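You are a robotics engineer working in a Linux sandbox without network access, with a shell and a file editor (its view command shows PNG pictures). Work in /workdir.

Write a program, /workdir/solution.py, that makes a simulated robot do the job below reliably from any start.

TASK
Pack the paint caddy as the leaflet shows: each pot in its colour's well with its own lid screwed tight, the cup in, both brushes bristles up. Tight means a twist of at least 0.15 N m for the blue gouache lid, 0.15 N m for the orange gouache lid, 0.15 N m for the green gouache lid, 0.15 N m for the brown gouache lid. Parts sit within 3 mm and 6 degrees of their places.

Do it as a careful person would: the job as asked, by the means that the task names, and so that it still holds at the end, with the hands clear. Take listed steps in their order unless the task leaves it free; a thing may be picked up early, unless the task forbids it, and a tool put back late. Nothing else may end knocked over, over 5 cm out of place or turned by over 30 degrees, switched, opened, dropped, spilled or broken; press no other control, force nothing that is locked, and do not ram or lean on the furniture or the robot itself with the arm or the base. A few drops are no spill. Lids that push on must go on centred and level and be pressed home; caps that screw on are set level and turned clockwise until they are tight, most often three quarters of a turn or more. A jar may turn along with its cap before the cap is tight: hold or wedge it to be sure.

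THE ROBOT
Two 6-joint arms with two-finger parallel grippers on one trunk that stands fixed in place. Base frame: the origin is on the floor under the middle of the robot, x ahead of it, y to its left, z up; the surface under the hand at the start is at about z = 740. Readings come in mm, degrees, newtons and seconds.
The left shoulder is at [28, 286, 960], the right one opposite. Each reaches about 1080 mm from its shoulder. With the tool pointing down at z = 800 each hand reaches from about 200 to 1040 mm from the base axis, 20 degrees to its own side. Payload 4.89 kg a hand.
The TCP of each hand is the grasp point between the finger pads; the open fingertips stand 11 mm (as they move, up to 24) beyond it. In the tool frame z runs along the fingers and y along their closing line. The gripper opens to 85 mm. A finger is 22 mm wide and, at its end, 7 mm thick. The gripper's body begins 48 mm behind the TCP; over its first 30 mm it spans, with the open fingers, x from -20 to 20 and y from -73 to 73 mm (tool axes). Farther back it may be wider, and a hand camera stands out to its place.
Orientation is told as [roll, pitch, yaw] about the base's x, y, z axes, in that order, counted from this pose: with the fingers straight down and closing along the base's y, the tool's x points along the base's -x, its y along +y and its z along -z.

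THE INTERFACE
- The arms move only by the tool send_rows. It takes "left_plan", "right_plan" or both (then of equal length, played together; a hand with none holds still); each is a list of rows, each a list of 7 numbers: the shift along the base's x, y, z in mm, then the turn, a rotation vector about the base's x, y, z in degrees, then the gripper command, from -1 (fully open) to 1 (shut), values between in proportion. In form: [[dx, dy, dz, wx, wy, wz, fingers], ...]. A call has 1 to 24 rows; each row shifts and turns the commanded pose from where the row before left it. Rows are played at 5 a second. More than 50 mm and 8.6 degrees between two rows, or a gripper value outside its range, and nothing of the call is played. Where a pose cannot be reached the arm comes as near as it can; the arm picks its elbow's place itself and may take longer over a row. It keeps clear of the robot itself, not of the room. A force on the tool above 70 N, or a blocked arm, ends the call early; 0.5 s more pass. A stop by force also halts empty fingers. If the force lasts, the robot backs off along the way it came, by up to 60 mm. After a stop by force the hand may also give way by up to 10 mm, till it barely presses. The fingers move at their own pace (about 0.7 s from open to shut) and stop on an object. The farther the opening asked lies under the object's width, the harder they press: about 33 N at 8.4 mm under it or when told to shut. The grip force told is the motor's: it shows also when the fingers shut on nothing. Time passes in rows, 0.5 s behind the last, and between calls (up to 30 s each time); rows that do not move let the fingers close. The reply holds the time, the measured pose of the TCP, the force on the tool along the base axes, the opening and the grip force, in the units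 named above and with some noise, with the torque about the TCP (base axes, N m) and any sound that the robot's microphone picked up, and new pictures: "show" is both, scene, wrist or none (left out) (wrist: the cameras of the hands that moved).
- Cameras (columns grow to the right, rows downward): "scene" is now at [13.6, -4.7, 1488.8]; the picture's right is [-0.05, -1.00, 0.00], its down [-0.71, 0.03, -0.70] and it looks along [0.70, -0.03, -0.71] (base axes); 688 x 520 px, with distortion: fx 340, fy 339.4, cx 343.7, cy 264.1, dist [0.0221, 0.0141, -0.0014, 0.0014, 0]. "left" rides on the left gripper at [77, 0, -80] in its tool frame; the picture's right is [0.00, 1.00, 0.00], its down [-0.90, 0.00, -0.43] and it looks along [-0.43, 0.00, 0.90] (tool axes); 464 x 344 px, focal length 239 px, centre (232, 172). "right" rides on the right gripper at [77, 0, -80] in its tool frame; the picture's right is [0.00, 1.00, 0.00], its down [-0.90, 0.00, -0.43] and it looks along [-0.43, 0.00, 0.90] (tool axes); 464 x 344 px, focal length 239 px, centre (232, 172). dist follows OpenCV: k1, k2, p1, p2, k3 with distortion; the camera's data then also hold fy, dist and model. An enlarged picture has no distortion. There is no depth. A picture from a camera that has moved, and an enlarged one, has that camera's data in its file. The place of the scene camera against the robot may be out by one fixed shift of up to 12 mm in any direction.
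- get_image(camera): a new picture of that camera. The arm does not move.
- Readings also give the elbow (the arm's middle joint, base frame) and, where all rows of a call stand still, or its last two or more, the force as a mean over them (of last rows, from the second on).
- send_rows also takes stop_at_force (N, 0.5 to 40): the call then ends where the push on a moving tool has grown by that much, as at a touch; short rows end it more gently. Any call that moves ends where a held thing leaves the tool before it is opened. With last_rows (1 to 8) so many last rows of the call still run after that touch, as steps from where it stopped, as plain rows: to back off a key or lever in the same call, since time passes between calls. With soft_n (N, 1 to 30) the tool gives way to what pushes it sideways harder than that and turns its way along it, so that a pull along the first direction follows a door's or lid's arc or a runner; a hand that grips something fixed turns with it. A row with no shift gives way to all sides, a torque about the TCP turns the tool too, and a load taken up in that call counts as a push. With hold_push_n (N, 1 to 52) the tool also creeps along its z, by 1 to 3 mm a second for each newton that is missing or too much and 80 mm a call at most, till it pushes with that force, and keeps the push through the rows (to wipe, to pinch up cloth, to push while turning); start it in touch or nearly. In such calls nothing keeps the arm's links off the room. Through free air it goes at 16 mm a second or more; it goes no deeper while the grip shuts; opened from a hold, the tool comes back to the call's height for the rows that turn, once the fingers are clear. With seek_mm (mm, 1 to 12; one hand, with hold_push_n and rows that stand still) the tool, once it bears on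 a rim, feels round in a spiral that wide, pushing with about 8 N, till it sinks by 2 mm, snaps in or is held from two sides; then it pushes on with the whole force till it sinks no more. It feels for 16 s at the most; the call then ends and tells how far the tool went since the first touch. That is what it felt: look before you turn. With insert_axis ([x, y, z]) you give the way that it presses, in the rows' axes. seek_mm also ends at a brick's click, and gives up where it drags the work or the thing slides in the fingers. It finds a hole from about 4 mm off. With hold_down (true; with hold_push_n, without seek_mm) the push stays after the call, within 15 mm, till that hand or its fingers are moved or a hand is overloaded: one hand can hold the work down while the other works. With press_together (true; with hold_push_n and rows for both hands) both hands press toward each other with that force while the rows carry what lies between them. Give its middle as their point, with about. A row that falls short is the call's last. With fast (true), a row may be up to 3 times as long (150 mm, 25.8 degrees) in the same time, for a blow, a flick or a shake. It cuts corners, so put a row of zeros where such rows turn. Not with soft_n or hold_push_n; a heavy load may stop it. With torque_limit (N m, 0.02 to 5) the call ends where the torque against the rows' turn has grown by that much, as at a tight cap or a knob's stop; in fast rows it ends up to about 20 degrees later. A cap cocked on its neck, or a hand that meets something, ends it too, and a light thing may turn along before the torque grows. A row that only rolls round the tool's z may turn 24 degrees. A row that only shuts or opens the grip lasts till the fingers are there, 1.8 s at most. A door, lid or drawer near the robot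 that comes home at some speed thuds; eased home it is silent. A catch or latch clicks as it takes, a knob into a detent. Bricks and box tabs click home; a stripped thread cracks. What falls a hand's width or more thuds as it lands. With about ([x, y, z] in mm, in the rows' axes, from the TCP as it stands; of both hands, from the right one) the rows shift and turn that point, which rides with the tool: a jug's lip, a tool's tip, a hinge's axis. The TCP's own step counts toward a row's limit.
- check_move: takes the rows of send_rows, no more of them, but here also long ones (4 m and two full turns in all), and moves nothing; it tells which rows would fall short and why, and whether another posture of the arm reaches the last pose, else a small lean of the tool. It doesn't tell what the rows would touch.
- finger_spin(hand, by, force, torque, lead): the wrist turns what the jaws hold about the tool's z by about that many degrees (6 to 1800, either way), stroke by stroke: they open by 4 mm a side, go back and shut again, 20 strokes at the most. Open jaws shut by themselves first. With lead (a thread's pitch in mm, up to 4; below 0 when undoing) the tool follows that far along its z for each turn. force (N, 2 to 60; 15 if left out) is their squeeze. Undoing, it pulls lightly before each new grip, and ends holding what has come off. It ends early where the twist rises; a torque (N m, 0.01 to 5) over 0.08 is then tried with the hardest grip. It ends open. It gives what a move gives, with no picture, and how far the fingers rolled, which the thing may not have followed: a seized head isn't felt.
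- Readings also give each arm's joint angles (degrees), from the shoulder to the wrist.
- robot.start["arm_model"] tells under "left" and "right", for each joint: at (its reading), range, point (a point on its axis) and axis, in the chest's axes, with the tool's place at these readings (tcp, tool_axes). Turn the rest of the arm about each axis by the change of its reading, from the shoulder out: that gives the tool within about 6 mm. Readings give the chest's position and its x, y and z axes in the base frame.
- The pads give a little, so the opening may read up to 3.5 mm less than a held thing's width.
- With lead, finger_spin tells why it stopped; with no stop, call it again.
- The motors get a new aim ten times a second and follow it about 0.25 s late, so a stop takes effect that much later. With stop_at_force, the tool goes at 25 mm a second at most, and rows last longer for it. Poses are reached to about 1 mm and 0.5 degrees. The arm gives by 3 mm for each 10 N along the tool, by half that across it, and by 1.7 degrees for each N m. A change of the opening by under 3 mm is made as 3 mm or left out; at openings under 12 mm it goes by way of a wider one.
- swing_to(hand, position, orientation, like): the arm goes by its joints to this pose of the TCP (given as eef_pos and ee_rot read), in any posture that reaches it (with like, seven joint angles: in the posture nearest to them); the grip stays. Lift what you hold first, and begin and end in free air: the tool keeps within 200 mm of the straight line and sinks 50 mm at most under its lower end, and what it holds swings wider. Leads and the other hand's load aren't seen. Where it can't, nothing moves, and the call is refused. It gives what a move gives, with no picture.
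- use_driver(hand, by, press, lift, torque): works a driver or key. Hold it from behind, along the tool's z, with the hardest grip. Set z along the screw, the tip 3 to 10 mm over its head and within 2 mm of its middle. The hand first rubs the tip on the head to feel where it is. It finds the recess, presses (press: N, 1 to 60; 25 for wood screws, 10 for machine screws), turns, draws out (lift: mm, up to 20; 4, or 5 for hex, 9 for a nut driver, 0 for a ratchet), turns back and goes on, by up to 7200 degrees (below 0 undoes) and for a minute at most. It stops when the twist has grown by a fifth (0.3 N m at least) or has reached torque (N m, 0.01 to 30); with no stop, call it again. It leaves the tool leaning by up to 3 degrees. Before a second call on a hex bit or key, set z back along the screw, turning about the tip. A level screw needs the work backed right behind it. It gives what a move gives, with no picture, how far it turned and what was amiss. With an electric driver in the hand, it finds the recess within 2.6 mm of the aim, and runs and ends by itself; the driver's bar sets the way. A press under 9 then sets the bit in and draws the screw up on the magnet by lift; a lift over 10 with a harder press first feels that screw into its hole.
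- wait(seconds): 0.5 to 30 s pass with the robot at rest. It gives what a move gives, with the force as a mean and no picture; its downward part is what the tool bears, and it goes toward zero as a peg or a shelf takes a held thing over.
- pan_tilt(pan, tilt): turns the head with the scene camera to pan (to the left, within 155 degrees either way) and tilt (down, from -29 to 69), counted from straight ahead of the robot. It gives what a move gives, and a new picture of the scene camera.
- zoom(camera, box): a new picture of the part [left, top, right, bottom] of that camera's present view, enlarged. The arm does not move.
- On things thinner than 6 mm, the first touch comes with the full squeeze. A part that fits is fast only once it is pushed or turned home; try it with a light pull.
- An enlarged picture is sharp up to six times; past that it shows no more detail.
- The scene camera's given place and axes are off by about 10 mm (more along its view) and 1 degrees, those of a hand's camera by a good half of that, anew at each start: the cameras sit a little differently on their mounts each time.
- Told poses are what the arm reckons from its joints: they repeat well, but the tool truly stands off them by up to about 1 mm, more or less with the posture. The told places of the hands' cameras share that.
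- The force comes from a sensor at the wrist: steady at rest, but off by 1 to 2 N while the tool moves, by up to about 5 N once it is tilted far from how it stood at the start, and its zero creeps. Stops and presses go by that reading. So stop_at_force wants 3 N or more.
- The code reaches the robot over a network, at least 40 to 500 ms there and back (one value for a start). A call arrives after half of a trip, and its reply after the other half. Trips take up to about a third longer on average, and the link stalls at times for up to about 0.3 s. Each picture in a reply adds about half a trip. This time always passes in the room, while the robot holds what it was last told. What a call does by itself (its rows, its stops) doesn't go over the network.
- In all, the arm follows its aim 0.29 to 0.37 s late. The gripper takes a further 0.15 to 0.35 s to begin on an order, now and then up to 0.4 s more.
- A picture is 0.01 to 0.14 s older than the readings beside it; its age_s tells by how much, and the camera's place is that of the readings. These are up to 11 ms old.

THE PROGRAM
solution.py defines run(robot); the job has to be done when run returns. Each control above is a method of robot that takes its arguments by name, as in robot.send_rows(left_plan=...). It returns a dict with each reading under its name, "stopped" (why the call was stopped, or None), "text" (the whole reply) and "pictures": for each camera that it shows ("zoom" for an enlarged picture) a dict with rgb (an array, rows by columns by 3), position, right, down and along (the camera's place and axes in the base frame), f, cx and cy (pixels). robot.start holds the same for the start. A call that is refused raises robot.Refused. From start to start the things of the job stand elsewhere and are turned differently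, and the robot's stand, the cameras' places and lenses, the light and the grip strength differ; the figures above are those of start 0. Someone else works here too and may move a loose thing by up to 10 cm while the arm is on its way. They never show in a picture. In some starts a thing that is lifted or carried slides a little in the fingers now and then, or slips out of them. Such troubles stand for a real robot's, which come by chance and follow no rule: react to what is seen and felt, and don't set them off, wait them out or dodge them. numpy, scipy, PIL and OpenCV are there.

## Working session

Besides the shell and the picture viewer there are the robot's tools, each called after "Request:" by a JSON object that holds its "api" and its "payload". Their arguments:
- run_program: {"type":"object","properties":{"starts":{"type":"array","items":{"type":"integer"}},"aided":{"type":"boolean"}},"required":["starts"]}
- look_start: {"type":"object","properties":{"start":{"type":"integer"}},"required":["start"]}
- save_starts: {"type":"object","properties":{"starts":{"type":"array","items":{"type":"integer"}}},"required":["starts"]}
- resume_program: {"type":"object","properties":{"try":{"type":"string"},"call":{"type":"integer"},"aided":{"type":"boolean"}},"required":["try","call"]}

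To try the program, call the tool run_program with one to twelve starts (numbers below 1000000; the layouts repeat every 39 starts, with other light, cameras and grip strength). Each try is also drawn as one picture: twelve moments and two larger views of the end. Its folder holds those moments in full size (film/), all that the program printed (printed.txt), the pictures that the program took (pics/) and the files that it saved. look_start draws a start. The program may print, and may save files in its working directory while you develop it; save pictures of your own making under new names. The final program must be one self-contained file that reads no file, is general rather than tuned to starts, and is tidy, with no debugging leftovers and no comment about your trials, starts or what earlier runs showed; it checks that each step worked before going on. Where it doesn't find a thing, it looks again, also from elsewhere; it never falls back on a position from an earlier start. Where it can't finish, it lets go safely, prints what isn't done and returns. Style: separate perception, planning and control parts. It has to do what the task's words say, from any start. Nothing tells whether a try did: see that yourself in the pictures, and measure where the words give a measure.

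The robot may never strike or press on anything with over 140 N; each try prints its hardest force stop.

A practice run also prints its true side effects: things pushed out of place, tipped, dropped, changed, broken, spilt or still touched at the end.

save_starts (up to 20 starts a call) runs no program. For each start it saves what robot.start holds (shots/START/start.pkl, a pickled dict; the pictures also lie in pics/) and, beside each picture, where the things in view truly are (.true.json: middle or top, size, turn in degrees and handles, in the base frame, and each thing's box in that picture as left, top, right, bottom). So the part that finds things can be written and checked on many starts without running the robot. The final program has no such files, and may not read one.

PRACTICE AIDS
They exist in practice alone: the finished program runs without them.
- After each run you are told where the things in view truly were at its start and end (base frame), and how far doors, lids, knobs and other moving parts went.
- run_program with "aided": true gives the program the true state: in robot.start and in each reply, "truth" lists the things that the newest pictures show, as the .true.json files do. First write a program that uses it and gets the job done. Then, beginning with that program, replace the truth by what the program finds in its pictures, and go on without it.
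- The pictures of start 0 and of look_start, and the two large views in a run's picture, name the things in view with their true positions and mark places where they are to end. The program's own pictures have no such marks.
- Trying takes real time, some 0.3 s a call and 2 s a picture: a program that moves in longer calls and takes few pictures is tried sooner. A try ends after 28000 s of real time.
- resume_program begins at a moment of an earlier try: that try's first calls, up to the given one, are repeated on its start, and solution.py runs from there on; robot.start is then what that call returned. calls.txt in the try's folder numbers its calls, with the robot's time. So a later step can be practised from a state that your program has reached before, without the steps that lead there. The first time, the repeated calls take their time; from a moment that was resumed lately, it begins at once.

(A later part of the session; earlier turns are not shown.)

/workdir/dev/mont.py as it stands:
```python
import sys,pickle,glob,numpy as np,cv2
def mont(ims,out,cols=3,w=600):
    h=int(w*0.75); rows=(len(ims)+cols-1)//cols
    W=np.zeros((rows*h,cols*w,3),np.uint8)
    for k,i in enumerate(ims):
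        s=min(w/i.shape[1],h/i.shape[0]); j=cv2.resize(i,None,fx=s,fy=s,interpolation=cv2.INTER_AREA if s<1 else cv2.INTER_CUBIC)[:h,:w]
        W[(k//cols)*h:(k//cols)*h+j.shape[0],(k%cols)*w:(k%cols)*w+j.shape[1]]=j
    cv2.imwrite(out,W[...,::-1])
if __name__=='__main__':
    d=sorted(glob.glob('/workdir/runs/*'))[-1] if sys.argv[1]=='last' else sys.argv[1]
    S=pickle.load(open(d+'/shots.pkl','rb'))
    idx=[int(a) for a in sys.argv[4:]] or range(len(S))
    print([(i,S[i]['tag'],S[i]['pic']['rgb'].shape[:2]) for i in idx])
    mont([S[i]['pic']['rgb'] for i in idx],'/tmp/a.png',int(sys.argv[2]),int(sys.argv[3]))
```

```bash
cd /workdir; ls dev; wc -l dev/*.py; cat dev/a_geom.py dev/b_model.py
```

```text
a_geom.py
b_model.py
c0_cam.py
c0b_paint.py
c1_caddy.py
collect.py
d_plan.py
e1.py
e2.py
e3.py
e4.py
e_ctl.py
lib.py
m1.py
m2.py
mont.py
t1.py
truth.py
x_lib.py
  150 dev/a_geom.py
  144 dev/b_model.py
  101 dev/c0_cam.py
   16 dev/c0b_paint.py
  190 dev/c1_caddy.py
   42 dev/collect.py
  114 dev/d_plan.py
   19 dev/e1.py
   17 dev/e2.py
    6 dev/e3.py
    9 dev/e4.py
   84 dev/e_ctl.py
   14 dev/lib.py
   17 dev/m1.py
   29 dev/m2.py
   14 dev/mont.py
   13 dev/t1.py
    7 dev/truth.py
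   45 dev/x_lib.py
 1031 total
from functools import lru_cache

import numpy as np
import cv2
from scipy import ndimage
from scipy.optimize import least_squares
from scipy.spatial.transform import Rotation, Slerp

# ======================================================================================
# Geometry helpers (mm and degrees; poses are 4 x 4 matrices in the base frame)
# ======================================================================================

UP = np.array([0.0, 0.0, 1.0])
TOOL_DOWN = np.diag([-1.0, 1.0, -1.0])


def unit(v):
    v = np.asarray(v, float)
    return v / np.maximum(np.linalg.norm(v, axis=-1, keepdims=True), 1e-12)


def turn(rotvec_deg):
    return Rotation.from_rotvec(np.asarray(rotvec_deg, float), degrees=True).as_matrix()


def turn_vector(matrix):
    return Rotation.from_matrix(matrix).as_rotvec(degrees=True)


def pose(rotation, position):
    out = np.eye(4)
    out[:3, :3], out[:3, 3] = rotation, position
    return out


def shifted(frame, offset):
    return pose(frame[:3, :3], frame[:3, 3] + offset)


def turned_about(frame, point, rotvec_deg):
    rotation = turn(rotvec_deg)
    return pose(rotation @ frame[:3, :3], point + rotation @ (frame[:3, 3] - point))


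def apply(frame, points):
    return np.asarray(points, float) @ frame[:3, :3].T + frame[:3, 3]


def angle_between(a, b):
    return float(np.degrees(np.arccos(np.clip(unit(a) @ unit(b), -1.0, 1.0))))


def aligning(a, b):
    """The smallest rotation that takes direction a to direction b."""
    normal = np.cross(unit(a), unit(b))
    if np.linalg.norm(normal) < 1e-9:
        normal = across(a)[0]
    return turn(unit(normal) * angle_between(a, b))


def across(axis):
    """Two unit vectors square to the axis and to each other; the first is level."""
    axis = unit(axis)
    first = np.cross(UP, axis)
    first = unit(first) if np.linalg.norm(first) > 1e-6 else np.array([1.0, 0.0, 0.0])
    return first, np.cross(axis, first)


def heading(degrees):
    return np.array([np.cos(np.radians(degrees)), np.sin(np.radians(degrees)), 0.0])


def tool_rotation(yaw, lean=0.0):
    """Tool turned by yaw about the vertical; lean > 0 points the fingers away from the camera's side."""
    return turn([0, 0, yaw]) @ turn([0, -lean, 0]) @ TOOL_DOWN


def wrap(degrees):
    return (degrees + 180.0) % 360.0 - 180.0


def flat_distance(a, b):
    return float(np.hypot(a[0] - b[0], a[1] - b[1]))


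class Kinematics:
    """Closed-form kinematics of one arm in its elbow-up posture."""

    def __init__(self, start, side):
        model = start["arm_model"][side]
        points, axes, tcp = np.array(model["point"]), np.array(model["axis"]), np.array(model["tcp"])
        normal = axes[1]
        in_plane = lambda v: float(np.linalg.norm(v - (v @ normal) * normal))
        self.sign = 1.0 if side == "left" else -1.0
        self.base = points[0] + np.array(start["chest position"])
        self.upper, self.fore = in_plane(points[3] - points[1]), in_plane(points[4] - points[3])
        self.lateral = float((points[5] - points[0]) @ normal)
        self.link = abs(float((points[6] - points[5]) @ axes[5]))
        self.tool = float((tcp - points[5]) @ np.array(model["tool_axes"])[2])
        self.limits = np.delete(np.array(model["range"]), 2, axis=0)

    def _plane(self, q0):
        out = heading(-self.sign * q0)
        return out, np.array([-out[1], out[0], 0.0])

    def chain(self, q):
        """Shoulder, elbow, first wrist joint, wrist centre and the tool's pose."""
        out, normal = self._plane(q[0])
        ray = lambda a: out * np.sin(np.radians(a)) + UP * np.cos(np.radians(a))
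        elbow = self.base + self.upper * ray(q[1])
        wrist = elbow + self.fore * ray(q[1] + q[2])
        link = ray(q[1] + q[2] - q[3] + 90.0)
        centre = wrist + self.lateral * normal + self.link * link
        rotation = np.column_stack([-link, normal, np.cross(-link, normal)])
        rotation = turn(link * self.sign * (q[4] - 90.0)) @ rotation @ turn([0, 0, -self.sign * q[5]])
        return self.base, elbow, wrist, centre, pose(rotation, centre + self.tool * rotation[:, 2])

    def forward(self, q):
        return self.chain(q)[-1]

    def inverse(self, frame, margin=4.0, least_bend=14.0):
        """Joint angles for a tool pose, or None where it is out of comfortable reach."""
        x, _, z = frame[:3, :3].T
        centre = frame[:3, 3] - self.tool * z - self.base
        radius = np.hypot(centre[0], centre[1])
        if radius < 2.0 * abs(self.lateral):
            return None
        azimuth = np.degrees(np.arctan2(centre[1], centre[0]) - np.arcsin(self.lateral / radius))
        out, normal = self._plane(-self.sign * azimuth)
        z_out, z_side = z @ out, z @ normal
        if abs(z_side) > 0.95:
            return None
        slope = np.arctan2(-z[2], z_out)
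        link = out * np.sin(slope) + UP * np.cos(slope)
        wrist = centre - self.link * link
        reach, height = wrist @ out, wrist[2]
        cosine = (reach ** 2 + height ** 2 - self.upper ** 2 - self.fore ** 2) / (2 * self.upper * self.fore)
        if not -1.0 < cosine < np.cos(np.radians(least_bend)):
            return None
        bend = np.arccos(cosine)
        lift = np.arctan2(reach, height) - np.arctan2(self.fore * np.sin(bend), self.upper + self.fore * cosine)
        side_axis = np.array([link[1] * z[2] - link[2] * z[1], link[2] * z[0] - link[0] * z[2],
                              link[0] * z[1] - link[1] * z[0]])
        roll = np.degrees(np.arctan2(x @ side_axis, -x @ link))
        q = np.array([-self.sign * azimuth, np.degrees(lift), np.degrees(bend),
                      np.degrees(lift + bend - slope) + 90.0,
                      90.0 + self.sign * np.degrees(np.arcsin(z_side)), -self.sign * roll])
        if np.any(q < self.limits[:, 0] + margin) or np.any(q > self.limits[:, 1] - margin):
            return None
        return q


# ======================================================================================
# Model of the things
# ======================================================================================

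TABLE_Z = 740.0
BOARD_SIZE = (320.0, 270.0, 12.0)
COLOURS = ("brown", "blue", "orange", "green")

# The caddy's frame: origin under its middle, x along its front row of wells, y to the back row.
CADDY_SIZE = (244.0, 160.0, 18.0)
WELL_FLOOR = 6.0
RING_RADII = (23.5, 30.0)
WELLS = {"blue": (-78.0, -39.0), "orange": (0.0, -39.0), "green": (78.0, -39.0),
         "brown": (-78.0, 39.0), "cup": (0.0, 39.0)}
BLOCK_MIDDLE, BLOCK_SIZE = (82.0, 39.0), (74.0, 38.0, 36.0)
HOLES = {"thick brush": (62.0, 39.0), "thin brush": (101.0, 39.0)}


class Shape:
    """A solid of revolution: (radius, height from its middle) pairs, from foot to top."""

    def __init__(self, kind, profile):
        self.kind, self.profile = kind, np.array(profile, float)
        self.radius = float(self.profile[:, 0].max())
        self.half = float(self.profile[:, 1].max())


POT = Shape("pot", [(21.0, -25.0), (21.0, 13.0), (19.0, 25.0)])
LID = Shape("lid", [(23.0, -6.5), (23.0, 6.5)])
CUP = Shape("cup", [(22.0, -23.0), (22.0, 23.0)])
THICK_BRUSH = Shape("brush", [(8.0, -58.0), (8.0, 58.0)])
THIN_BRUSH = Shape("brush", [(6.0, -58.0), (6.0, 58.0)])

PARTS = {**{c + " pot": (POT, c) for c in COLOURS}, **{c + " lid": (LID, c) for c in COLOURS},
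         "cup": (CUP, "white"), "thick brush": (THICK_BRUSH, "red"), "thin brush": (THIN_BRUSH, "yellow")}


class Thing:
    """A part at a pose; its axis points to its mouth, top or bristles."""

    def __init__(self, name, centre, axis):
        self.name, self.centre, self.axis = name, np.array(centre, float), unit(axis)
        self.shape, self.colour = PARTS[name]

    def moved(self, frame):
        return Thing(self.name, apply(frame, self.centre), frame[:3, :3] @ self.axis)

    @property
    def tilt(self):
        return angle_between(self.axis, UP)

    @property
    def lowest(self):
        radii, heights = self.shape.profile.T
        sine = np.hypot(self.axis[0], self.axis[1])
        return float(self.centre[2] + (heights * self.axis[2] - radii * sine).min())

    def circle(self, radius, height, count):
        first, second = across(self.axis)
        angles = np.linspace(0.0, 2 * np.pi, count, endpoint=False)[:, None]
        return self.centre + height * self.axis + radius * (np.cos(angles) * first + np.sin(angles) * second)

    def surface(self, count=12):
        return np.vstack([self.circle(r, h, count) for r, h in self.shape.profile])

    def distance(self, points):
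        offset = points - self.centre
        along = offset @ self.axis
        radial = np.sqrt(np.maximum((offset ** 2).sum(-1) - along ** 2, 0.0)) - self.shape.radius
        return outside_distance(np.stack([radial, np.abs(along) - self.shape.half], -1))


class Box:
    """An upright box that stands on the origin of its frame."""

    def __init__(self, frame, size):
        self.frame, self.size = frame, np.array(size, float)
        self.top = float(frame[2, 3] + size[2])

    def local(self, points):
        return (np.asarray(points, float) - self.frame[:3, 3]) @ self.frame[:3, :3]

    def distance(self, points):
        return outside_distance(np.abs(self.local(points) - [0, 0, self.size[2] / 2]) - self.size / 2)

    def edge_distance(self, point):
        """Level distance from the outline; below zero inside it."""
        return float(outside_distance(np.abs(self.local(point)[:2]) - self.size[:2] / 2))


def outside_distance(excess):
    return np.linalg.norm(np.maximum(excess, 0.0), axis=-1) + np.minimum(excess.max(-1), 0.0)


def level_frame(x, y, yaw, z=TABLE_Z):
    return pose(turn([0, 0, yaw]), [x, y, z])


def yaw_of(frame):
    return float(np.degrees(np.arctan2(frame[1, 0], frame[0, 0])))


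class World:
    """What is known of the table: the parts, the caddy, the boards and the walls."""

    def __init__(self):
        self.things, self.caddy, self.boards, self.rack = {}, None, [], []
        self.far_wall, self.right_wall, self.front_edge = np.inf, -np.inf, -np.inf

    def place(self, name):
        """The part as it is to sit in the caddy."""
        shape, colour = PARTS[name]
        spot = HOLES[name] if shape.kind == "brush" else WELLS["cup" if shape is CUP else colour]
        height = WELL_FLOOR + (2 * POT.half - LID_SINK if shape is LID else shape.half)
        return Thing(name, apply(self.caddy, [*spot, height]), UP)

    def boxes(self):
        block = self.caddy @ level_frame(*BLOCK_MIDDLE, 0.0, 0.0)
        return self.boards + self.rack + [Box(self.caddy, CADDY_SIZE), Box(block, BLOCK_SIZE)]

    def level_at(self, point):
        return max([TABLE_Z] + [b.top for b in self.boards + [Box(self.caddy, CADDY_SIZE)]
                                if b.edge_distance(point) < 0.0])

    def clearance(self, points, radii, ignore=(), above=-np.inf):
        """Least gap between the balls and all solids whose top is higher than `above`."""
        gap = np.minimum(self.far_wall - points[:, 0], points[:, 1] - self.right_wall)
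        if above < TABLE_Z:
            gap = np.minimum(gap, points[:, 2] - TABLE_Z)
        least = float((gap - radii).min())
        low = points[:, 2] - radii < TABLE_Z + 160.0
        if not low.any():
            return least
        points, radii = points[low], radii[low]
        lower, upper = points.min(0) - 130.0, points.max(0) + 130.0
        solids = [b for b in self.boxes() if b.top > above]
        solids += [t for n, t in self.things.items()
                   if n not in ignore and np.all(t.centre > lower) and np.all(t.centre < upper)]
        return min([least] + [float((solid.distance(points) - radii).min()) for solid in solids])


LID_SINK = 3.0
```

```bash
cd /workdir; cat dev/c0_cam.py dev/c0b_paint.py dev/c1_caddy.py
```

```text
# ======================================================================================
# Perception: cameras
# ======================================================================================

HAND_CAMERA = pose(np.column_stack([[0.0, 1.0, 0.0], unit([-0.9026, 0.0, -0.4305]), unit([-0.4305, 0.0, 0.9026])]),
                   [77.0, 0.0, -80.0])


class Camera:
    """One camera, with the correction of its told pose (a pose in the camera's own frame)."""

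    def __init__(self, name, picture):
        self.name, self.error, self.gains = name, np.eye(4), np.ones(3, np.float32)
        self.whole = View(self, picture)


class View:
    """A picture with the camera's pose and lens."""

    def __init__(self, camera, picture):
        self.camera, self.rgb = camera, np.asarray(picture["rgb"])
        left, _, right = np.linalg.svd(np.column_stack([picture["right"], picture["down"], picture["along"]]))
        self.told = pose(left @ right, picture["position"])
        self.focal = np.array([picture["f"], picture.get("fy", picture["f"])], float)
        self.centre = np.array([picture["cx"], picture["cy"]], float)
        self.dist = np.array(picture["dist"], float) if picture.get("dist") is not None else None
        self.size = np.array(self.rgb.shape[1::-1], float)
        self.tone = np.sqrt(self.rgb.astype(np.float32) / 255.0 + 0.02)
        self.maps = {}

    def paint(self, name, faint=False):
        key = (name, faint, tuple(self.camera.gains))
        if key not in self.maps:
            smooth = cv2.GaussianBlur(self.rgb.astype(np.float32) / 255.0, (0, 0), 0.8)
            self.maps[key] = paint_map(smooth * self.camera.gains, name, faint).astype(np.float32)
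        return self.maps[key]

    @property
    def frame(self):
        return self.told @ self.camera.error

    def project(self, points, frame=None):
        """Pixel places; the picture's top left corner is (0, 0)."""
        frame = self.frame if frame is None else frame
        local = (np.asarray(points, float) - frame[:3, 3]) @ frame[:3, :3]
        plane = local[..., :2] / np.maximum(local[..., 2:], 1e-3)
        if self.dist is not None:
            k1, k2, p1, p2, k3 = self.dist
            x, y = plane[..., 0], plane[..., 1]
            square = np.minimum(x * x + y * y, 4.0)
            gain = 1 + square * (k1 + square * (k2 + square * k3))
            plane = np.stack([x * gain + 2 * p1 * x * y + p2 * (square + 2 * x * x),
                              y * gain + p1 * (square + 2 * y * y) + 2 * p2 * x * y], -1)
        return self.centre + self.focal * plane

    def on_level(self, pixels, z):
        """Where the rays of these pixels meet a level plane (for pictures without distortion)."""
        plane = (np.asarray(pixels, float) - self.centre) / self.focal
        frame = self.frame
        rays = np.concatenate([plane, np.ones(plane.shape[:-1] + (1,))], -1) @ frame[:3, :3].T
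        return frame[:3, 3] + rays * (z - frame[2, 3]) / np.minimum(rays[..., 2:], -1e-3)

    def scale(self, point):
        """Pixels for each millimetre at that point."""
        frame = self.frame
        return float(self.focal[0] / max((point - frame[:3, 3]) @ frame[:3, 2], 1.0))

    def inside(self, pixels, margin=1.0):
        return np.all((pixels >= margin) & (pixels <= self.size - margin), axis=-1)


class Eyes:
    """Takes pictures, whole or enlarged round given points."""

    def __init__(self, robot, readings):
        self.robot, self.readings = robot, readings
        self.cameras = {name: Camera(name, picture) for name, picture in robot.start["pictures"].items()}

    def aim_head(self, pan, tilt):
        camera = self.cameras["scene"]
        camera.whole = View(camera, self.robot.pan_tilt(pan=pan, tilt=tilt)["pictures"]["scene"])

    def whole(self, name):
        return View(self.cameras[name], self.robot.get_image(camera=name)["pictures"][name])

    def close_up(self, name, points, tool=None):
        camera = self.cameras[name]
        lens = camera.whole
        pixels = lens.project(points, None if tool is None else tool @ HAND_CAMERA @ camera.error)
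        lower, upper = pixels.min(0), pixels.max(0)
        size = lens.size * np.clip(((upper - lower) / lens.size).max(), 1 / 6, 1.0)
        corner = np.clip((lower + upper - size) / 2, 0.0, lens.size - size)
        box = [int(round(v)) for v in (*corner, *(corner + size))]
        return View(camera, self.robot.zoom(camera=name, box=box)["pictures"]["zoom"])


def cube(centre, half):
    return np.asarray(centre, float) + np.array(
        [[x, y, z] for x in (-1, 1) for y in (-1, 1) for z in (-1, 1)], float) * half


def paint_map(rgb, name, faint):
    """How much each pixel (white-balanced, 0 to 1) looks like that paint or material, from 0 to 1."""
    hue, saturation, value = cv2.split(cv2.cvtColor(rgb, cv2.COLOR_RGB2HSV))
    near = lambda middle, width, soft: ramp(np.abs(wrap(hue - middle)), width + soft, width)
    if name == "blue":
        return near(218, 20, 12) * ramp(saturation, 0.15, 0.3)
    if name == "green":
        return near(120, 28, 15) * ramp(saturation, *((0.15, 0.28) if faint else (0.38, 0.5)))
    if name == "orange":
        return near(28, 9, 5) * ramp(saturation, *((0.45, 0.58) if faint else (0.62, 0.75)))
    if name == "brown":
        return near(14, 10, 8) * ramp(saturation, 0.15, 0.3) * ramp(value, 0.85, 0.7)
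    if name == "wood":
        return near(42, 12, 8) * ramp(saturation, 0.08, 0.18) * ramp(saturation, 0.8, 0.65)


# ======================================================================================
# Perception: edges, the caddy and the cameras' calibration
# ======================================================================================

def sample(image, pixels):
    """Bilinear samples of an image at pixel places of shape (rows, columns, 2)."""
    pixels = np.clip(np.asarray(pixels, np.float32) - 0.5, -5.0, 5000.0)
    return cv2.remap(image, pixels[..., 0], pixels[..., 1], cv2.INTER_LINEAR, borderMode=cv2.BORDER_REPLICATE)


def ramp(values, low, high):
    return np.clip((values - low) / (high - low), 0.0, 1.0)


class TopView:
    """Pictures laid onto a level plane; rows run along x and columns along y."""

    def __init__(self, lower, upper, cell):
        self.lower, self.cell = np.array(lower[:2], float), cell
        self.grid = np.stack(np.meshgrid(np.arange(lower[0], upper[0], cell), np.arange(lower[1], upper[1], cell),
                                         indexing="ij"), -1)

    def lay(self, views, z, layer):
        points = np.dstack([self.grid, np.full(self.grid.shape[:2], z)])
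        out, depth = np.zeros(points.shape[:2], np.float32), np.zeros(points.shape[:2])
        for view in views:
            pixels = view.project(points)
            margin = np.minimum(pixels, view.size - pixels).min(-1)
            out = np.where(margin > depth, sample(layer(view), pixels), out)
            depth = np.maximum(depth, margin)
        return out

    def point(self, row, column):
        return self.lower + self.cell * np.array([row, column], float)


def search_caddy(views, lower, upper, yaws):
    """The caddy's frame where its coloured rings match best, and how well (about 1 at best)."""
    top = TopView(lower, upper, 2.0)
    radius = np.hypot(*np.mgrid[-20:21, -20:21]) * top.cell
    ring = (radius > RING_RADII[0]) & (radius < RING_RADII[1])
    around = (radius > RING_RADII[1] + 3.0) & (radius < RING_RADII[1] + 9.0)
    kernel = (ring / ring.sum() - around / around.sum()).astype(np.float32)
    match = {c: cv2.filter2D(top.lay(views, TABLE_Z + CADDY_SIZE[2], lambda v: v.paint(c)), -1, kernel)
             for c in COLOURS}
    best = (-np.inf, None)
    for yaw in yaws:
        total = 0.0
        for colour, response in match.items():
            shift = turn([0, 0, yaw])[:2, :2] @ WELLS[colour] / top.cell
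            total = total + cv2.warpAffine(response, np.array([[1, 0, -shift[1]], [0, 1, -shift[0]]]), response.shape[::-1])
        row, column = np.unravel_index(np.argmax(total), total.shape)
        if total[row, column] > best[0]:
            best = (float(total[row, column]), level_frame(*top.point(row, column), yaw))
    return best[1], best[0] / len(COLOURS)


class Edges:
    """Edge points found in a picture, each with the model point that belongs on it."""

    def __init__(self, view, model, pixels, normals, scale):
        self.view, self.model, self.pixels, self.normals, self.scale = view, model, pixels, normals, scale

    def misses(self, frame, camera_frame=None):
        """How far, in mm, each model point lies off its edge when the model is at that frame."""
        shown = self.view.project(apply(frame, self.model), camera_frame)
        return ((shown - self.pixels) * self.normals).sum(-1) / self.scale


def scan_edges(view, pixels, normals, reach, gap, inner, outer=None):
    """Along each outward normal, the offset of the best colour edge and its strength.

    inner and outer are maps of how well a pixel fits the inside and the outside of the edge;
    they are read `gap` pixels to either side. Near edges are preferred."""
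    pace = 0.5 if reach < 14.0 else reach / 28.0
    lag, count = max(int(round(gap / pace)), 2), int(np.ceil(reach / pace))
    offsets = np.arange(-count - lag - 1, count + lag + 2) * pace
    lines = pixels[:, None] + offsets[None, :, None] * normals[:, None]
    tangents = normals[:, None, ::-1] * [1, -1] * max(0.6 * gap, 1.0)
    colour = sum(sample(view.tone, lines + k * tangents) for k in (-1, 0, 1)) / 3
    slope = np.linalg.norm(ndimage.gaussian_filter1d(colour, 0.4 * lag, axis=1, order=1), axis=-1) * lag
    slope = slope[:, lag:-lag]
    fit = np.ones(slope.shape)
    if inner is not None:
        inside = ndimage.uniform_filter1d(sample(inner, lines), lag, axis=1)
        beyond = 1.0 - inside if outer is None else ndimage.uniform_filter1d(sample(outer, lines), lag, axis=1)
        fit = inside[:, :-2 * lag] * beyond[:, 2 * lag:]
    left, middle, right = slope[:, :-2], slope[:, 1:-1], slope[:, 2:]
    offsets = offsets[lag + 1:-lag - 1]
    strength = np.where((middle >= left) & (middle > right), fit[:, 1:-1] * middle / (middle + 0.03), 0.0)
    pick = np.argmax(strength * np.exp(-0.5 * (offsets / (0.8 * reach)) ** 2), axis=1)
    rows = np.arange(len(pick))
    left, middle, right = left[rows, pick], middle[rows, pick], right[rows, pick]
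    found = offsets[pick] + pace * np.clip(0.5 * (left - right) / np.minimum(left - 2 * middle + right, -1e-9), -1, 1)
    usable = view.inside(pixels + found[:, None] * normals, gap + 1.0)
    return found, strength[rows, pick] * usable


def loop_normals(pixels):
    """Outward normals of a closed convex curve in a picture."""
    normals = unit((np.roll(pixels, -1, 0) - np.roll(pixels, 1, 0))[:, ::-1] * [1, -1])
    return normals * np.sign(((pixels - pixels.mean(0)) * normals).sum())


def ring_edges(view, caddy, reach_mm, camera_frame=None):
    """The outer edges of the four coloured rings, near where that caddy frame puts them."""
    angles = np.linspace(0, 2 * np.pi, 60, endpoint=False)
    parts = []
    for colour in COLOURS:
        model = np.column_stack([WELLS[colour][0] + RING_RADII[1] * np.cos(angles),
                                 WELLS[colour][1] + RING_RADII[1] * np.sin(angles), np.full(60, CADDY_SIZE[2])])
        pixels = view.project(apply(caddy, model), camera_frame)
        scale = view.scale(apply(caddy, model[0]))
        if not view.inside(pixels).any():
            continue
        normals = loop_normals(pixels)
        found, strength = scan_edges(view, pixels, normals, max(reach_mm * scale, 2.0), max(1.3 * scale, 1.8),
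                                     view.paint(colour, faint=True), view.paint("wood"))
        keep = strength > 0.12
        parts.append((model[keep], (pixels + found[:, None] * normals)[keep], normals[keep], np.full(keep.sum(), scale)))
    if not parts:
        parts = [(np.zeros((0, 3)), np.zeros((0, 2)), np.zeros((0, 2)), np.zeros(0))]
    return Edges(view, *[np.concatenate(column) for column in zip(*parts)])


def nudge(values):
    """A small pose change from a shift (mm) and a turn (degrees)."""
    return pose(turn(values[3:6]), values[:3])


def robust(misses, width):
    """Residuals that grow ever more slowly past `width`, so that false edges count little."""
    return np.sign(misses) * np.sqrt(np.log1p((misses / width) ** 2))


def ring_sighting(view, caddy):
    """The rings' edges in a picture whose camera may be well off its told pose; None if they don't show."""
    middle = caddy[:3, 3]
    rough, match = search_caddy([view], middle - 190.0, middle + 190.0, yaw_of(caddy) + np.arange(-8, 9, 2))
    if match < 0.15:
        return None
    change, told = np.zeros(6), view.frame
    for reach in (5.0, 3.0, 1.5):
        edges = ring_edges(view, rough, reach, told @ nudge(change))
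        if len(edges.model) < 70:
            return None
        change = least_squares(lambda v: np.concatenate([robust(edges.misses(rough, told @ nudge(v)), reach / 4),
                                                         v / [15, 15, 15, 2, 2, 2]]), change, method="lm").x
    keep = np.abs(edges.misses(rough, told @ nudge(change))) < 0.7
    return Edges(view, edges.model[keep], edges.pixels[keep], edges.normals[keep], edges.scale[keep])


def calibrate(sightings, caddy):
    """Sets each camera's error from sightings of the rings, and gives the caddy's true frame.

    Each hand sighting gets a small shift of its own, as the arm's told pose is a little out."""
    cameras = list({s.view.camera.name: s.view.camera for s in sightings}.values())
    spread = np.concatenate([[8, 8, 12, 1, 1, 1] if c.name == "scene" else [4, 4, 5, .5, .5, .5] for c in cameras]
                            + [[0.3, 0.3, 0.3, 0.05, 0.05, 0.05]] * len(sightings))

    def unpack(values):
        changes = [nudge(v) for v in values[3:].reshape(-1, 6)]
        frame = level_frame(*(caddy[:2, 3] + values[:2]), yaw_of(caddy) + values[2])
        return frame, dict(zip([c.name for c in cameras], changes)), changes[len(cameras):]

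    def residuals(values):
        frame, errors, slack = unpack(values)
        return np.concatenate([s.misses(frame, s.view.told @ errors[s.view.camera.name] @ own) / 0.4
                               for s, own in zip(sightings, slack)] + [values[3:] / spread])

    frame, errors, _ = unpack(least_squares(residuals, np.zeros(3 + len(spread)), method="lm").x)
    for camera in cameras:
        camera.error = errors[camera.name]
    return frame


def track_caddy(view, caddy):
    """The caddy's frame as this picture shows it near the given one, or None."""
    change = np.zeros(3)
    frame_of = lambda v: level_frame(*(caddy[:2, 3] + v[:2]), yaw_of(caddy) + v[2])
    for reach in (4.0, 2.0):
        edges = ring_edges(view, frame_of(change), reach)
        if len(edges.model) < 25:
            return None
        change = least_squares(lambda v: np.concatenate([robust(edges.misses(frame_of(v)), reach / 4), v / [5, 5, 1]]),
                               change, method="lm").x
    agreeing = np.abs(edges.misses(frame_of(change))) < 0.8
    return frame_of(change) if agreeing.sum() >= 22 and agreeing.mean() > 0.6 else None
```

```bash
cd /workdir; cat dev/d_plan.py dev/e_ctl.py dev/lib.py dev/collect.py dev/t1.py
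```

```text
# ======================================================================================
# Planning
# ======================================================================================

FULL_OPENING = 85.0
PAD_HALF_WIDTH, PAD_LENGTH = 11.0, 37.5
SAFE_Z = TABLE_Z + 74.0
PARK = {"left": (520.0, 430.0, 1130.0), "right": (520.0, -480.0, 1130.0)}


def fingertip(opening):
    """How far the fingertips stand beyond the TCP; they move on an arc."""
    return float(np.sqrt(57.5 ** 2 - (opening / 2 - 5.5) ** 2) - 33.0)


@lru_cache(maxsize=None)
def gripper_balls(opening):
    """Balls (centres in the tool frame, radii) that cover the gripper and its camera."""
    tip, face = fingertip(opening), opening / 2
    balls = []
    for side in (-1.0, 1.0):
        balls += [(x, side * (face + y), tip - z, 0.0) for x in (-11, 0, 11) for y in (0.5, 7.5) for z in (0, 12, 24, 36)]
        balls += [(x, side * (face + 14), tip - z, 0.0) for x in (-8, 0, 8) for z in (6, 18, 30)]
        balls += [(x, side * (face + y), tip - 49, 12.0) for x in (-9, 9) for y in (9, 24)]
        balls += [(x, side * (face + 24 + share * (38 - face)), tip - 49 - share * (tip + 36), 14.0)
                  for x in (-4, 4) for share in (0.35, 0.7, 1.0)]
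        balls += [(0, side * 22, z, 25.0) for z in (-72, -92)]
    balls += [(0, 0, z, 44.0) for z in (-120, -150, -185, -215)]
    balls += [(80, 0, -98, 28.0), (50, 0, -116, 20.0), (-44, 0, -96, 24.0), (-44, 0, -120, 24.0)]
    balls = np.array(balls, float)
    return balls[:, :3], balls[:, 3]


def lowest_point(frame, opening, load=None):
    centres, radii = gripper_balls(round(opening))
    lowest = float((apply(frame, centres)[:, 2] - radii).min())
    return min(lowest, load.moved(frame).lowest) if load else lowest


class Planner:
    """Finds reachable, clear poses and ways for one arm."""

    def __init__(self, kinematics, world):
        self.kin, self.world = kinematics, world

    def body(self, q, opening, load=None):
        _, elbow, wrist, centre, frame = self.kin.chain(q)
        centres, radii = gripper_balls(round(opening))
        link = unit(np.cross(frame[:3, 2], np.cross(UP, wrist - self.kin.base)))
        knee = centre - self.kin.link * link
        arm = [centre - 15.0 * frame[:3, 2], (centre + knee) / 2, knee - 15.0 * link, (knee + wrist) / 2, wrist]
        arm += [wrist + share * (elbow - wrist) for share in (0.15, 0.3, 0.5)]
        points, sizes = [apply(frame, centres), arm], [radii, [58.0, 50.0, 58.0, 50.0, 68.0, 52.0, 52.0, 52.0]]
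        if load:
            points.append(load.moved(frame).surface())
            sizes.append(np.zeros(len(points[-1])))
        return np.vstack(points), np.concatenate(sizes)

    def clearance(self, frames, opening, load=None, **options):
        """Least gap along the poses, or None where one is out of reach."""
        joints = [self.kin.inverse(frame) for frame in frames]
        if any(q is None for q in joints) or np.abs(np.diff(joints, axis=0)).max(initial=0.0) > 60.0:
            return None
        bodies = [self.body(q, opening, load) for q in joints]
        return self.world.clearance(np.vstack([b[0] for b in bodies]), np.concatenate([b[1] for b in bodies]), **options)

    def raised(self, frame, height, opening, load):
        """The pose with its lowest point lifted to that height, drawn in where the reach asks for it."""
        rise = height - lowest_point(frame, opening, load)
        if rise <= 0.5:
            return frame
        inward = unit((self.kin.base - frame[:3, 3]) * [1, 1, 0])
        for pull in np.arange(0.0, rise + 1.0, 6.0):
            candidate = shifted(frame, rise * UP + pull * inward)
            if self.kin.inverse(candidate) is not None:
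                return candidate
        return None

    def route(self, start, goal, opening, load=None):
        """Poses from start to goal: up, across by the joints, and down."""
        ignore = (load.name,) if load else ()
        best, best_gap = None, -np.inf
        for height in SAFE_Z + np.array([0.0, 25.0, 60.0, 100.0, 160.0]):
            ends = [self.raised(frame, height, opening, load) for frame in (start, goal)]
            if ends[0] is None or ends[1] is None:
                continue
            joints = [self.kin.inverse(frame, margin=-1.0, least_bend=0.0) for frame in ends]
            if joints[0] is None or joints[1] is None:
                continue
            count = int(np.abs(joints[1] - joints[0]).max() / 2.0) + 2
            way = np.linspace(joints[0], joints[1], count)
            frames = [self.kin.forward(q) for q in way]
            sag = max(SAFE_Z - 3.0 - min(lowest_point(f, opening, load) for f in frames), 0.0)
            gap = min(self.world.clearance(*self.body(q, opening, load), ignore=ignore) for q in way) - sag
            if gap > best_gap + 1.0:
                best, best_gap = [ends[0]] + frames[1:-1] + [ends[1], goal], gap
            if gap >= 10.0 and sag == 0.0:
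                break
        return best if best_gap > 2.0 else None

    def viewpoint(self, target, distance, yaw, lean=0.0, opening=FULL_OPENING, spread=40):
        """A clear pose, as near to that yaw and lean as may be, whose camera looks at the target."""
        options = [(abs(dy) + 1.5 * abs(dl), yaw + dy, lean + dl)
                   for dy in range(-spread, spread + 1, 10) for dl in range(0, 50, 5)]
        for _, y, l in sorted(options):
            rotation = tool_rotation(y, l)
            seen_at = HAND_CAMERA[:3, 3] + distance * HAND_CAMERA[:3, 2]
            frame = pose(rotation, target - rotation @ seen_at)
            gap = self.clearance([frame], opening)
            if gap is not None and gap > 12.0 and lowest_point(frame, opening) >= SAFE_Z - 3.0:
                return frame
        return None


# ======================================================================================
# Control
# ======================================================================================

class Trouble(Exception):
    """A step did not go as planned; the job looks again and tries anew."""


class Arm:
    """Moves one hand and keeps its latest readings."""

    def __init__(self, robot, readings, side, world):
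        self.robot, self.readings, self.side = robot, readings, side
        self.kin = Kinematics(robot.start, side)
        self.planner = Planner(self.kin, world)
        self.fingers = self.command_for(self.opening)
        self.load = None

    @staticmethod
    def command_for(opening):
        return float(np.clip(1.0 - 2.0 * opening / FULL_OPENING, -1.0, 1.0))

    def read(self, what):
        return self.readings[self.side + "_" + what]

    @property
    def pose(self):
        rotation = Rotation.from_euler("xyz", self.read("ee_rot"), degrees=True).as_matrix()
        return pose(rotation @ TOOL_DOWN, self.read("eef_pos"))

    @property
    def opening(self):
        return float(self.read("width"))

    @property
    def force(self):
        return np.array(self.read("ft_force"), float)

    def play(self, rows, **options):
        """Sends rows of [shift, turn] or [shift, turn, fingers]; tells why they were stopped, if they were."""
        rows = [[float(v) for v in row] + [self.fingers] * (7 - len(row)) for row in rows]
        for first in range(0, len(rows), 24):
            reply = self.robot.send_rows(**{self.side + "_plan": rows[first:first + 24]}, **options)
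            self.readings.update(reply)
            if reply["stopped"]:
                return reply["stopped"]
        return None

    def rest(self, seconds=0.5):
        self.readings.update(self.robot.wait(seconds=seconds))

    def rows_through(self, frames, step, turn_step=8.0):
        """Evenly paced rows from the present pose through the poses."""
        frames = [self.pose] + list(frames)
        turns = Rotation.from_matrix([f[:3, :3] for f in frames])
        places = np.array([f[:3, 3] for f in frames])
        cost = np.maximum(np.linalg.norm(np.diff(places, axis=0), axis=1) / step,
                          np.degrees((turns[1:] * turns[:-1].inv()).magnitude()) / turn_step)
        ticks = np.concatenate([[0.0], np.cumsum(cost + 1e-6)])
        times = np.linspace(0.0, ticks[-1], int(np.ceil(ticks[-1])) + 1)
        turns = Slerp(ticks, turns)(times)
        places = np.column_stack([np.interp(times, ticks, column) for column in places.T])
        return np.hstack([np.diff(places, axis=0), (turns[1:] * turns[:-1].inv()).as_rotvec(degrees=True)]).tolist()

    def move(self, frames, step=40.0, settle=1, **options):
        return self.play(self.rows_through(frames, step) + [[0.0] * 6] * settle, **options)

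    def travel(self, goal, opening=None):
        """Goes to a pose in free air, clear of everything known."""
        if opening is not None:
            self.fingers = self.command_for(opening)
        way = self.planner.route(self.pose, goal, max(self.opening, opening or 0.0), self.load)
        if way is None:
            raise Trouble("no clear way for the %s hand" % self.side)
        stopped = self.move(way, step=32.0 if self.load else 44.0, settle=2)
        if stopped or np.linalg.norm(self.pose[:3, 3] - goal[:3, 3]) > 5.0:
            raise Trouble("the %s hand did not arrive: %s" % (self.side, stopped))

    def park(self):
        goal = pose(TOOL_DOWN, PARK[self.side])
        if np.linalg.norm(self.pose[:3, 3] - goal[:3, 3]) > 10.0:
            self.travel(goal)
import glob,pickle,os,sys
exec(''.join(open(f).read() for f in sorted(glob.glob('/workdir/dev/[a-e]*_*.py'))))
sys.path.insert(0,'/workdir/dev')
from mont import mont
np.set_printoptions(precision=2,suppress=True,linewidth=220)
def tname(n): return n.replace(' gouache','').replace(' stencil','').replace('white brush ','')
def load(d):
    S=pickle.load(open(d+'/shots.pkl','rb')); st=pickle.load(open(d+'/start.pkl','rb'))
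    cams={n:Camera(n,p) for n,p in st['pictures'].items()}
    T={}
    for s in S:
        s['view']=View(cams[s['cam']],s['pic']); T.update({tname(t['name']):t for t in s['truth']})
    return S,cams,T,st
DIRS=sorted(glob.glob('/workdir/runs/01[01]_start*'))

import pickle
def tname(n): return n.replace(' gouache','').replace(' stencil','').replace('white brush ','')
def run(robot):
    readings=dict(robot.start); W=World(); eyes=Eyes(robot,readings); log=[]
    zoom0,img0=robot.zoom,robot.get_image
    arms={s:Arm(robot,readings,s,W) for s in ('left','right')}
    class Tap:
        def __getattr__(s,k): return getattr(robot,k)
        def zoom(s,**k):
            r=robot.zoom(**k); log.append(dict(tag=s.tag,cam=k['camera'],pic=r['pictures']['zoom'],truth=r['truth'],state={a:b for a,b in readings.items() if a not in('pictures','truth','arm_model')})); return r
        def get_image(s,**k):
            r=robot.get_image(**k); log.append(dict(tag=s.tag,cam=k['camera'],pic=r['pictures'][k['camera']],truth=r['truth'],state={a:b for a,b in readings.items() if a not in('pictures','truth','arm_model')})); return r
    tap=Tap(); eyes.robot=tap
    T={t['name']:t for t in robot.start['truth']}; c=T['wooden paint caddy']; W.caddy=level_frame(*c['centre'][:2],c['yaw'])
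    try:
        for a in arms.values(): a.park()
        eyes.aim_head(-8,44); tap.tag='whole'; eyes.whole('scene'); T.update({t['name']:t for t in log[-1]['truth']})
        C=W.caddy[:3,3]; W.far_wall=C[0]+250; W.right_wall=T.get("thick stencil brush")["centre"][1]-425
        for n,t in T.items():
            if tname(n) in PARTS: W.things[tname(n)]=Thing(tname(n),t['centre'],UP if t['tilt']<45 else [1,0,0])
        tap.tag='tile'
        eyes.close_up('scene',cube(C+[-30,225,0],[320,270,0])); eyes.close_up('scene',cube(C+[-30,-330,0],[320,300,0]))
        tap.tag='caddy'; eyes.close_up('scene',cube(C,[100,140,20]))
        for n,t in W.things.items():
            if n=='thin brush': continue
            tap.tag=n; eyes.close_up('scene',cube(t.centre,50))
        for side,a in arms.items():
            for yaw,dist,lean in ((-70,250,0),(70,250,0),(0,300,25)):
                f=a.planner.viewpoint(C+[0,0,18],dist,yaw,lean)
                if f is None: print('no view',side,yaw); continue
                a.travel(f); tap.tag='calib'; eyes.whole(side)
            for n,t in W.things.items():
                if n=='thin brush' or (t.centre[1]>-20)!=(side=='left'): continue
                az=np.degrees(np.arctan2(*(t.centre-a.kin.base)[[1,0]]))
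                f=a.planner.viewpoint(t.centre,195,az+np.random.uniform(-40,40),opening=70)
                if f is None: f=a.planner.viewpoint(t.centre,195,-100,opening=70)
                if f is None: print('no view',side,n); continue
                a.travel(f,opening=70); tap.tag=n; eyes.close_up(side,cube(t.centre,70 if 'brush' in n else 42),a.pose)
            a.park()
    finally:
        pickle.dump(log,open('shots.pkl','wb')); pickle.dump(robot.start,open('start.pkl','wb'))
from lib import *
import time
out={}
for d in DIRS:
    S,cams,T,st=load(d); t0=time.time()
    c,m=search_caddy([s['view'] for s in S if s['tag']=='tile'],(450,-500),(1100,350),np.arange(-180,180,3))
    sg=[ring_sighting(s['view'],c) for s in S if s['tag'] in('caddy','calib')]
    n=[len(s.model) if s else 0 for s in sg]; sg=[s for s in sg if s]
    f=calibrate(sg,c); tc=T['wooden paint caddy']
    print(d[-7:],'%.2f'%m,n,'err',f[:2,3]-tc['centre'][:2],'%.1f'%(yaw_of(f)-tc['yaw']),'rms',np.array([np.std(s.misses(f)) for s in sg]),'mean %.2f'%np.mean([np.mean(s.misses(f)) for s in sg]),'%.1fs'%(time.time()-t0))
    out[d]=({n:c.error for n,c in cams.items()},f)
pickle.dump(out,open('/tmp/cal.pkl','wb'))
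for n,e in out[d][0].items(): print(n,e[:3,3],turn_vector(e[:3,:3]))
```

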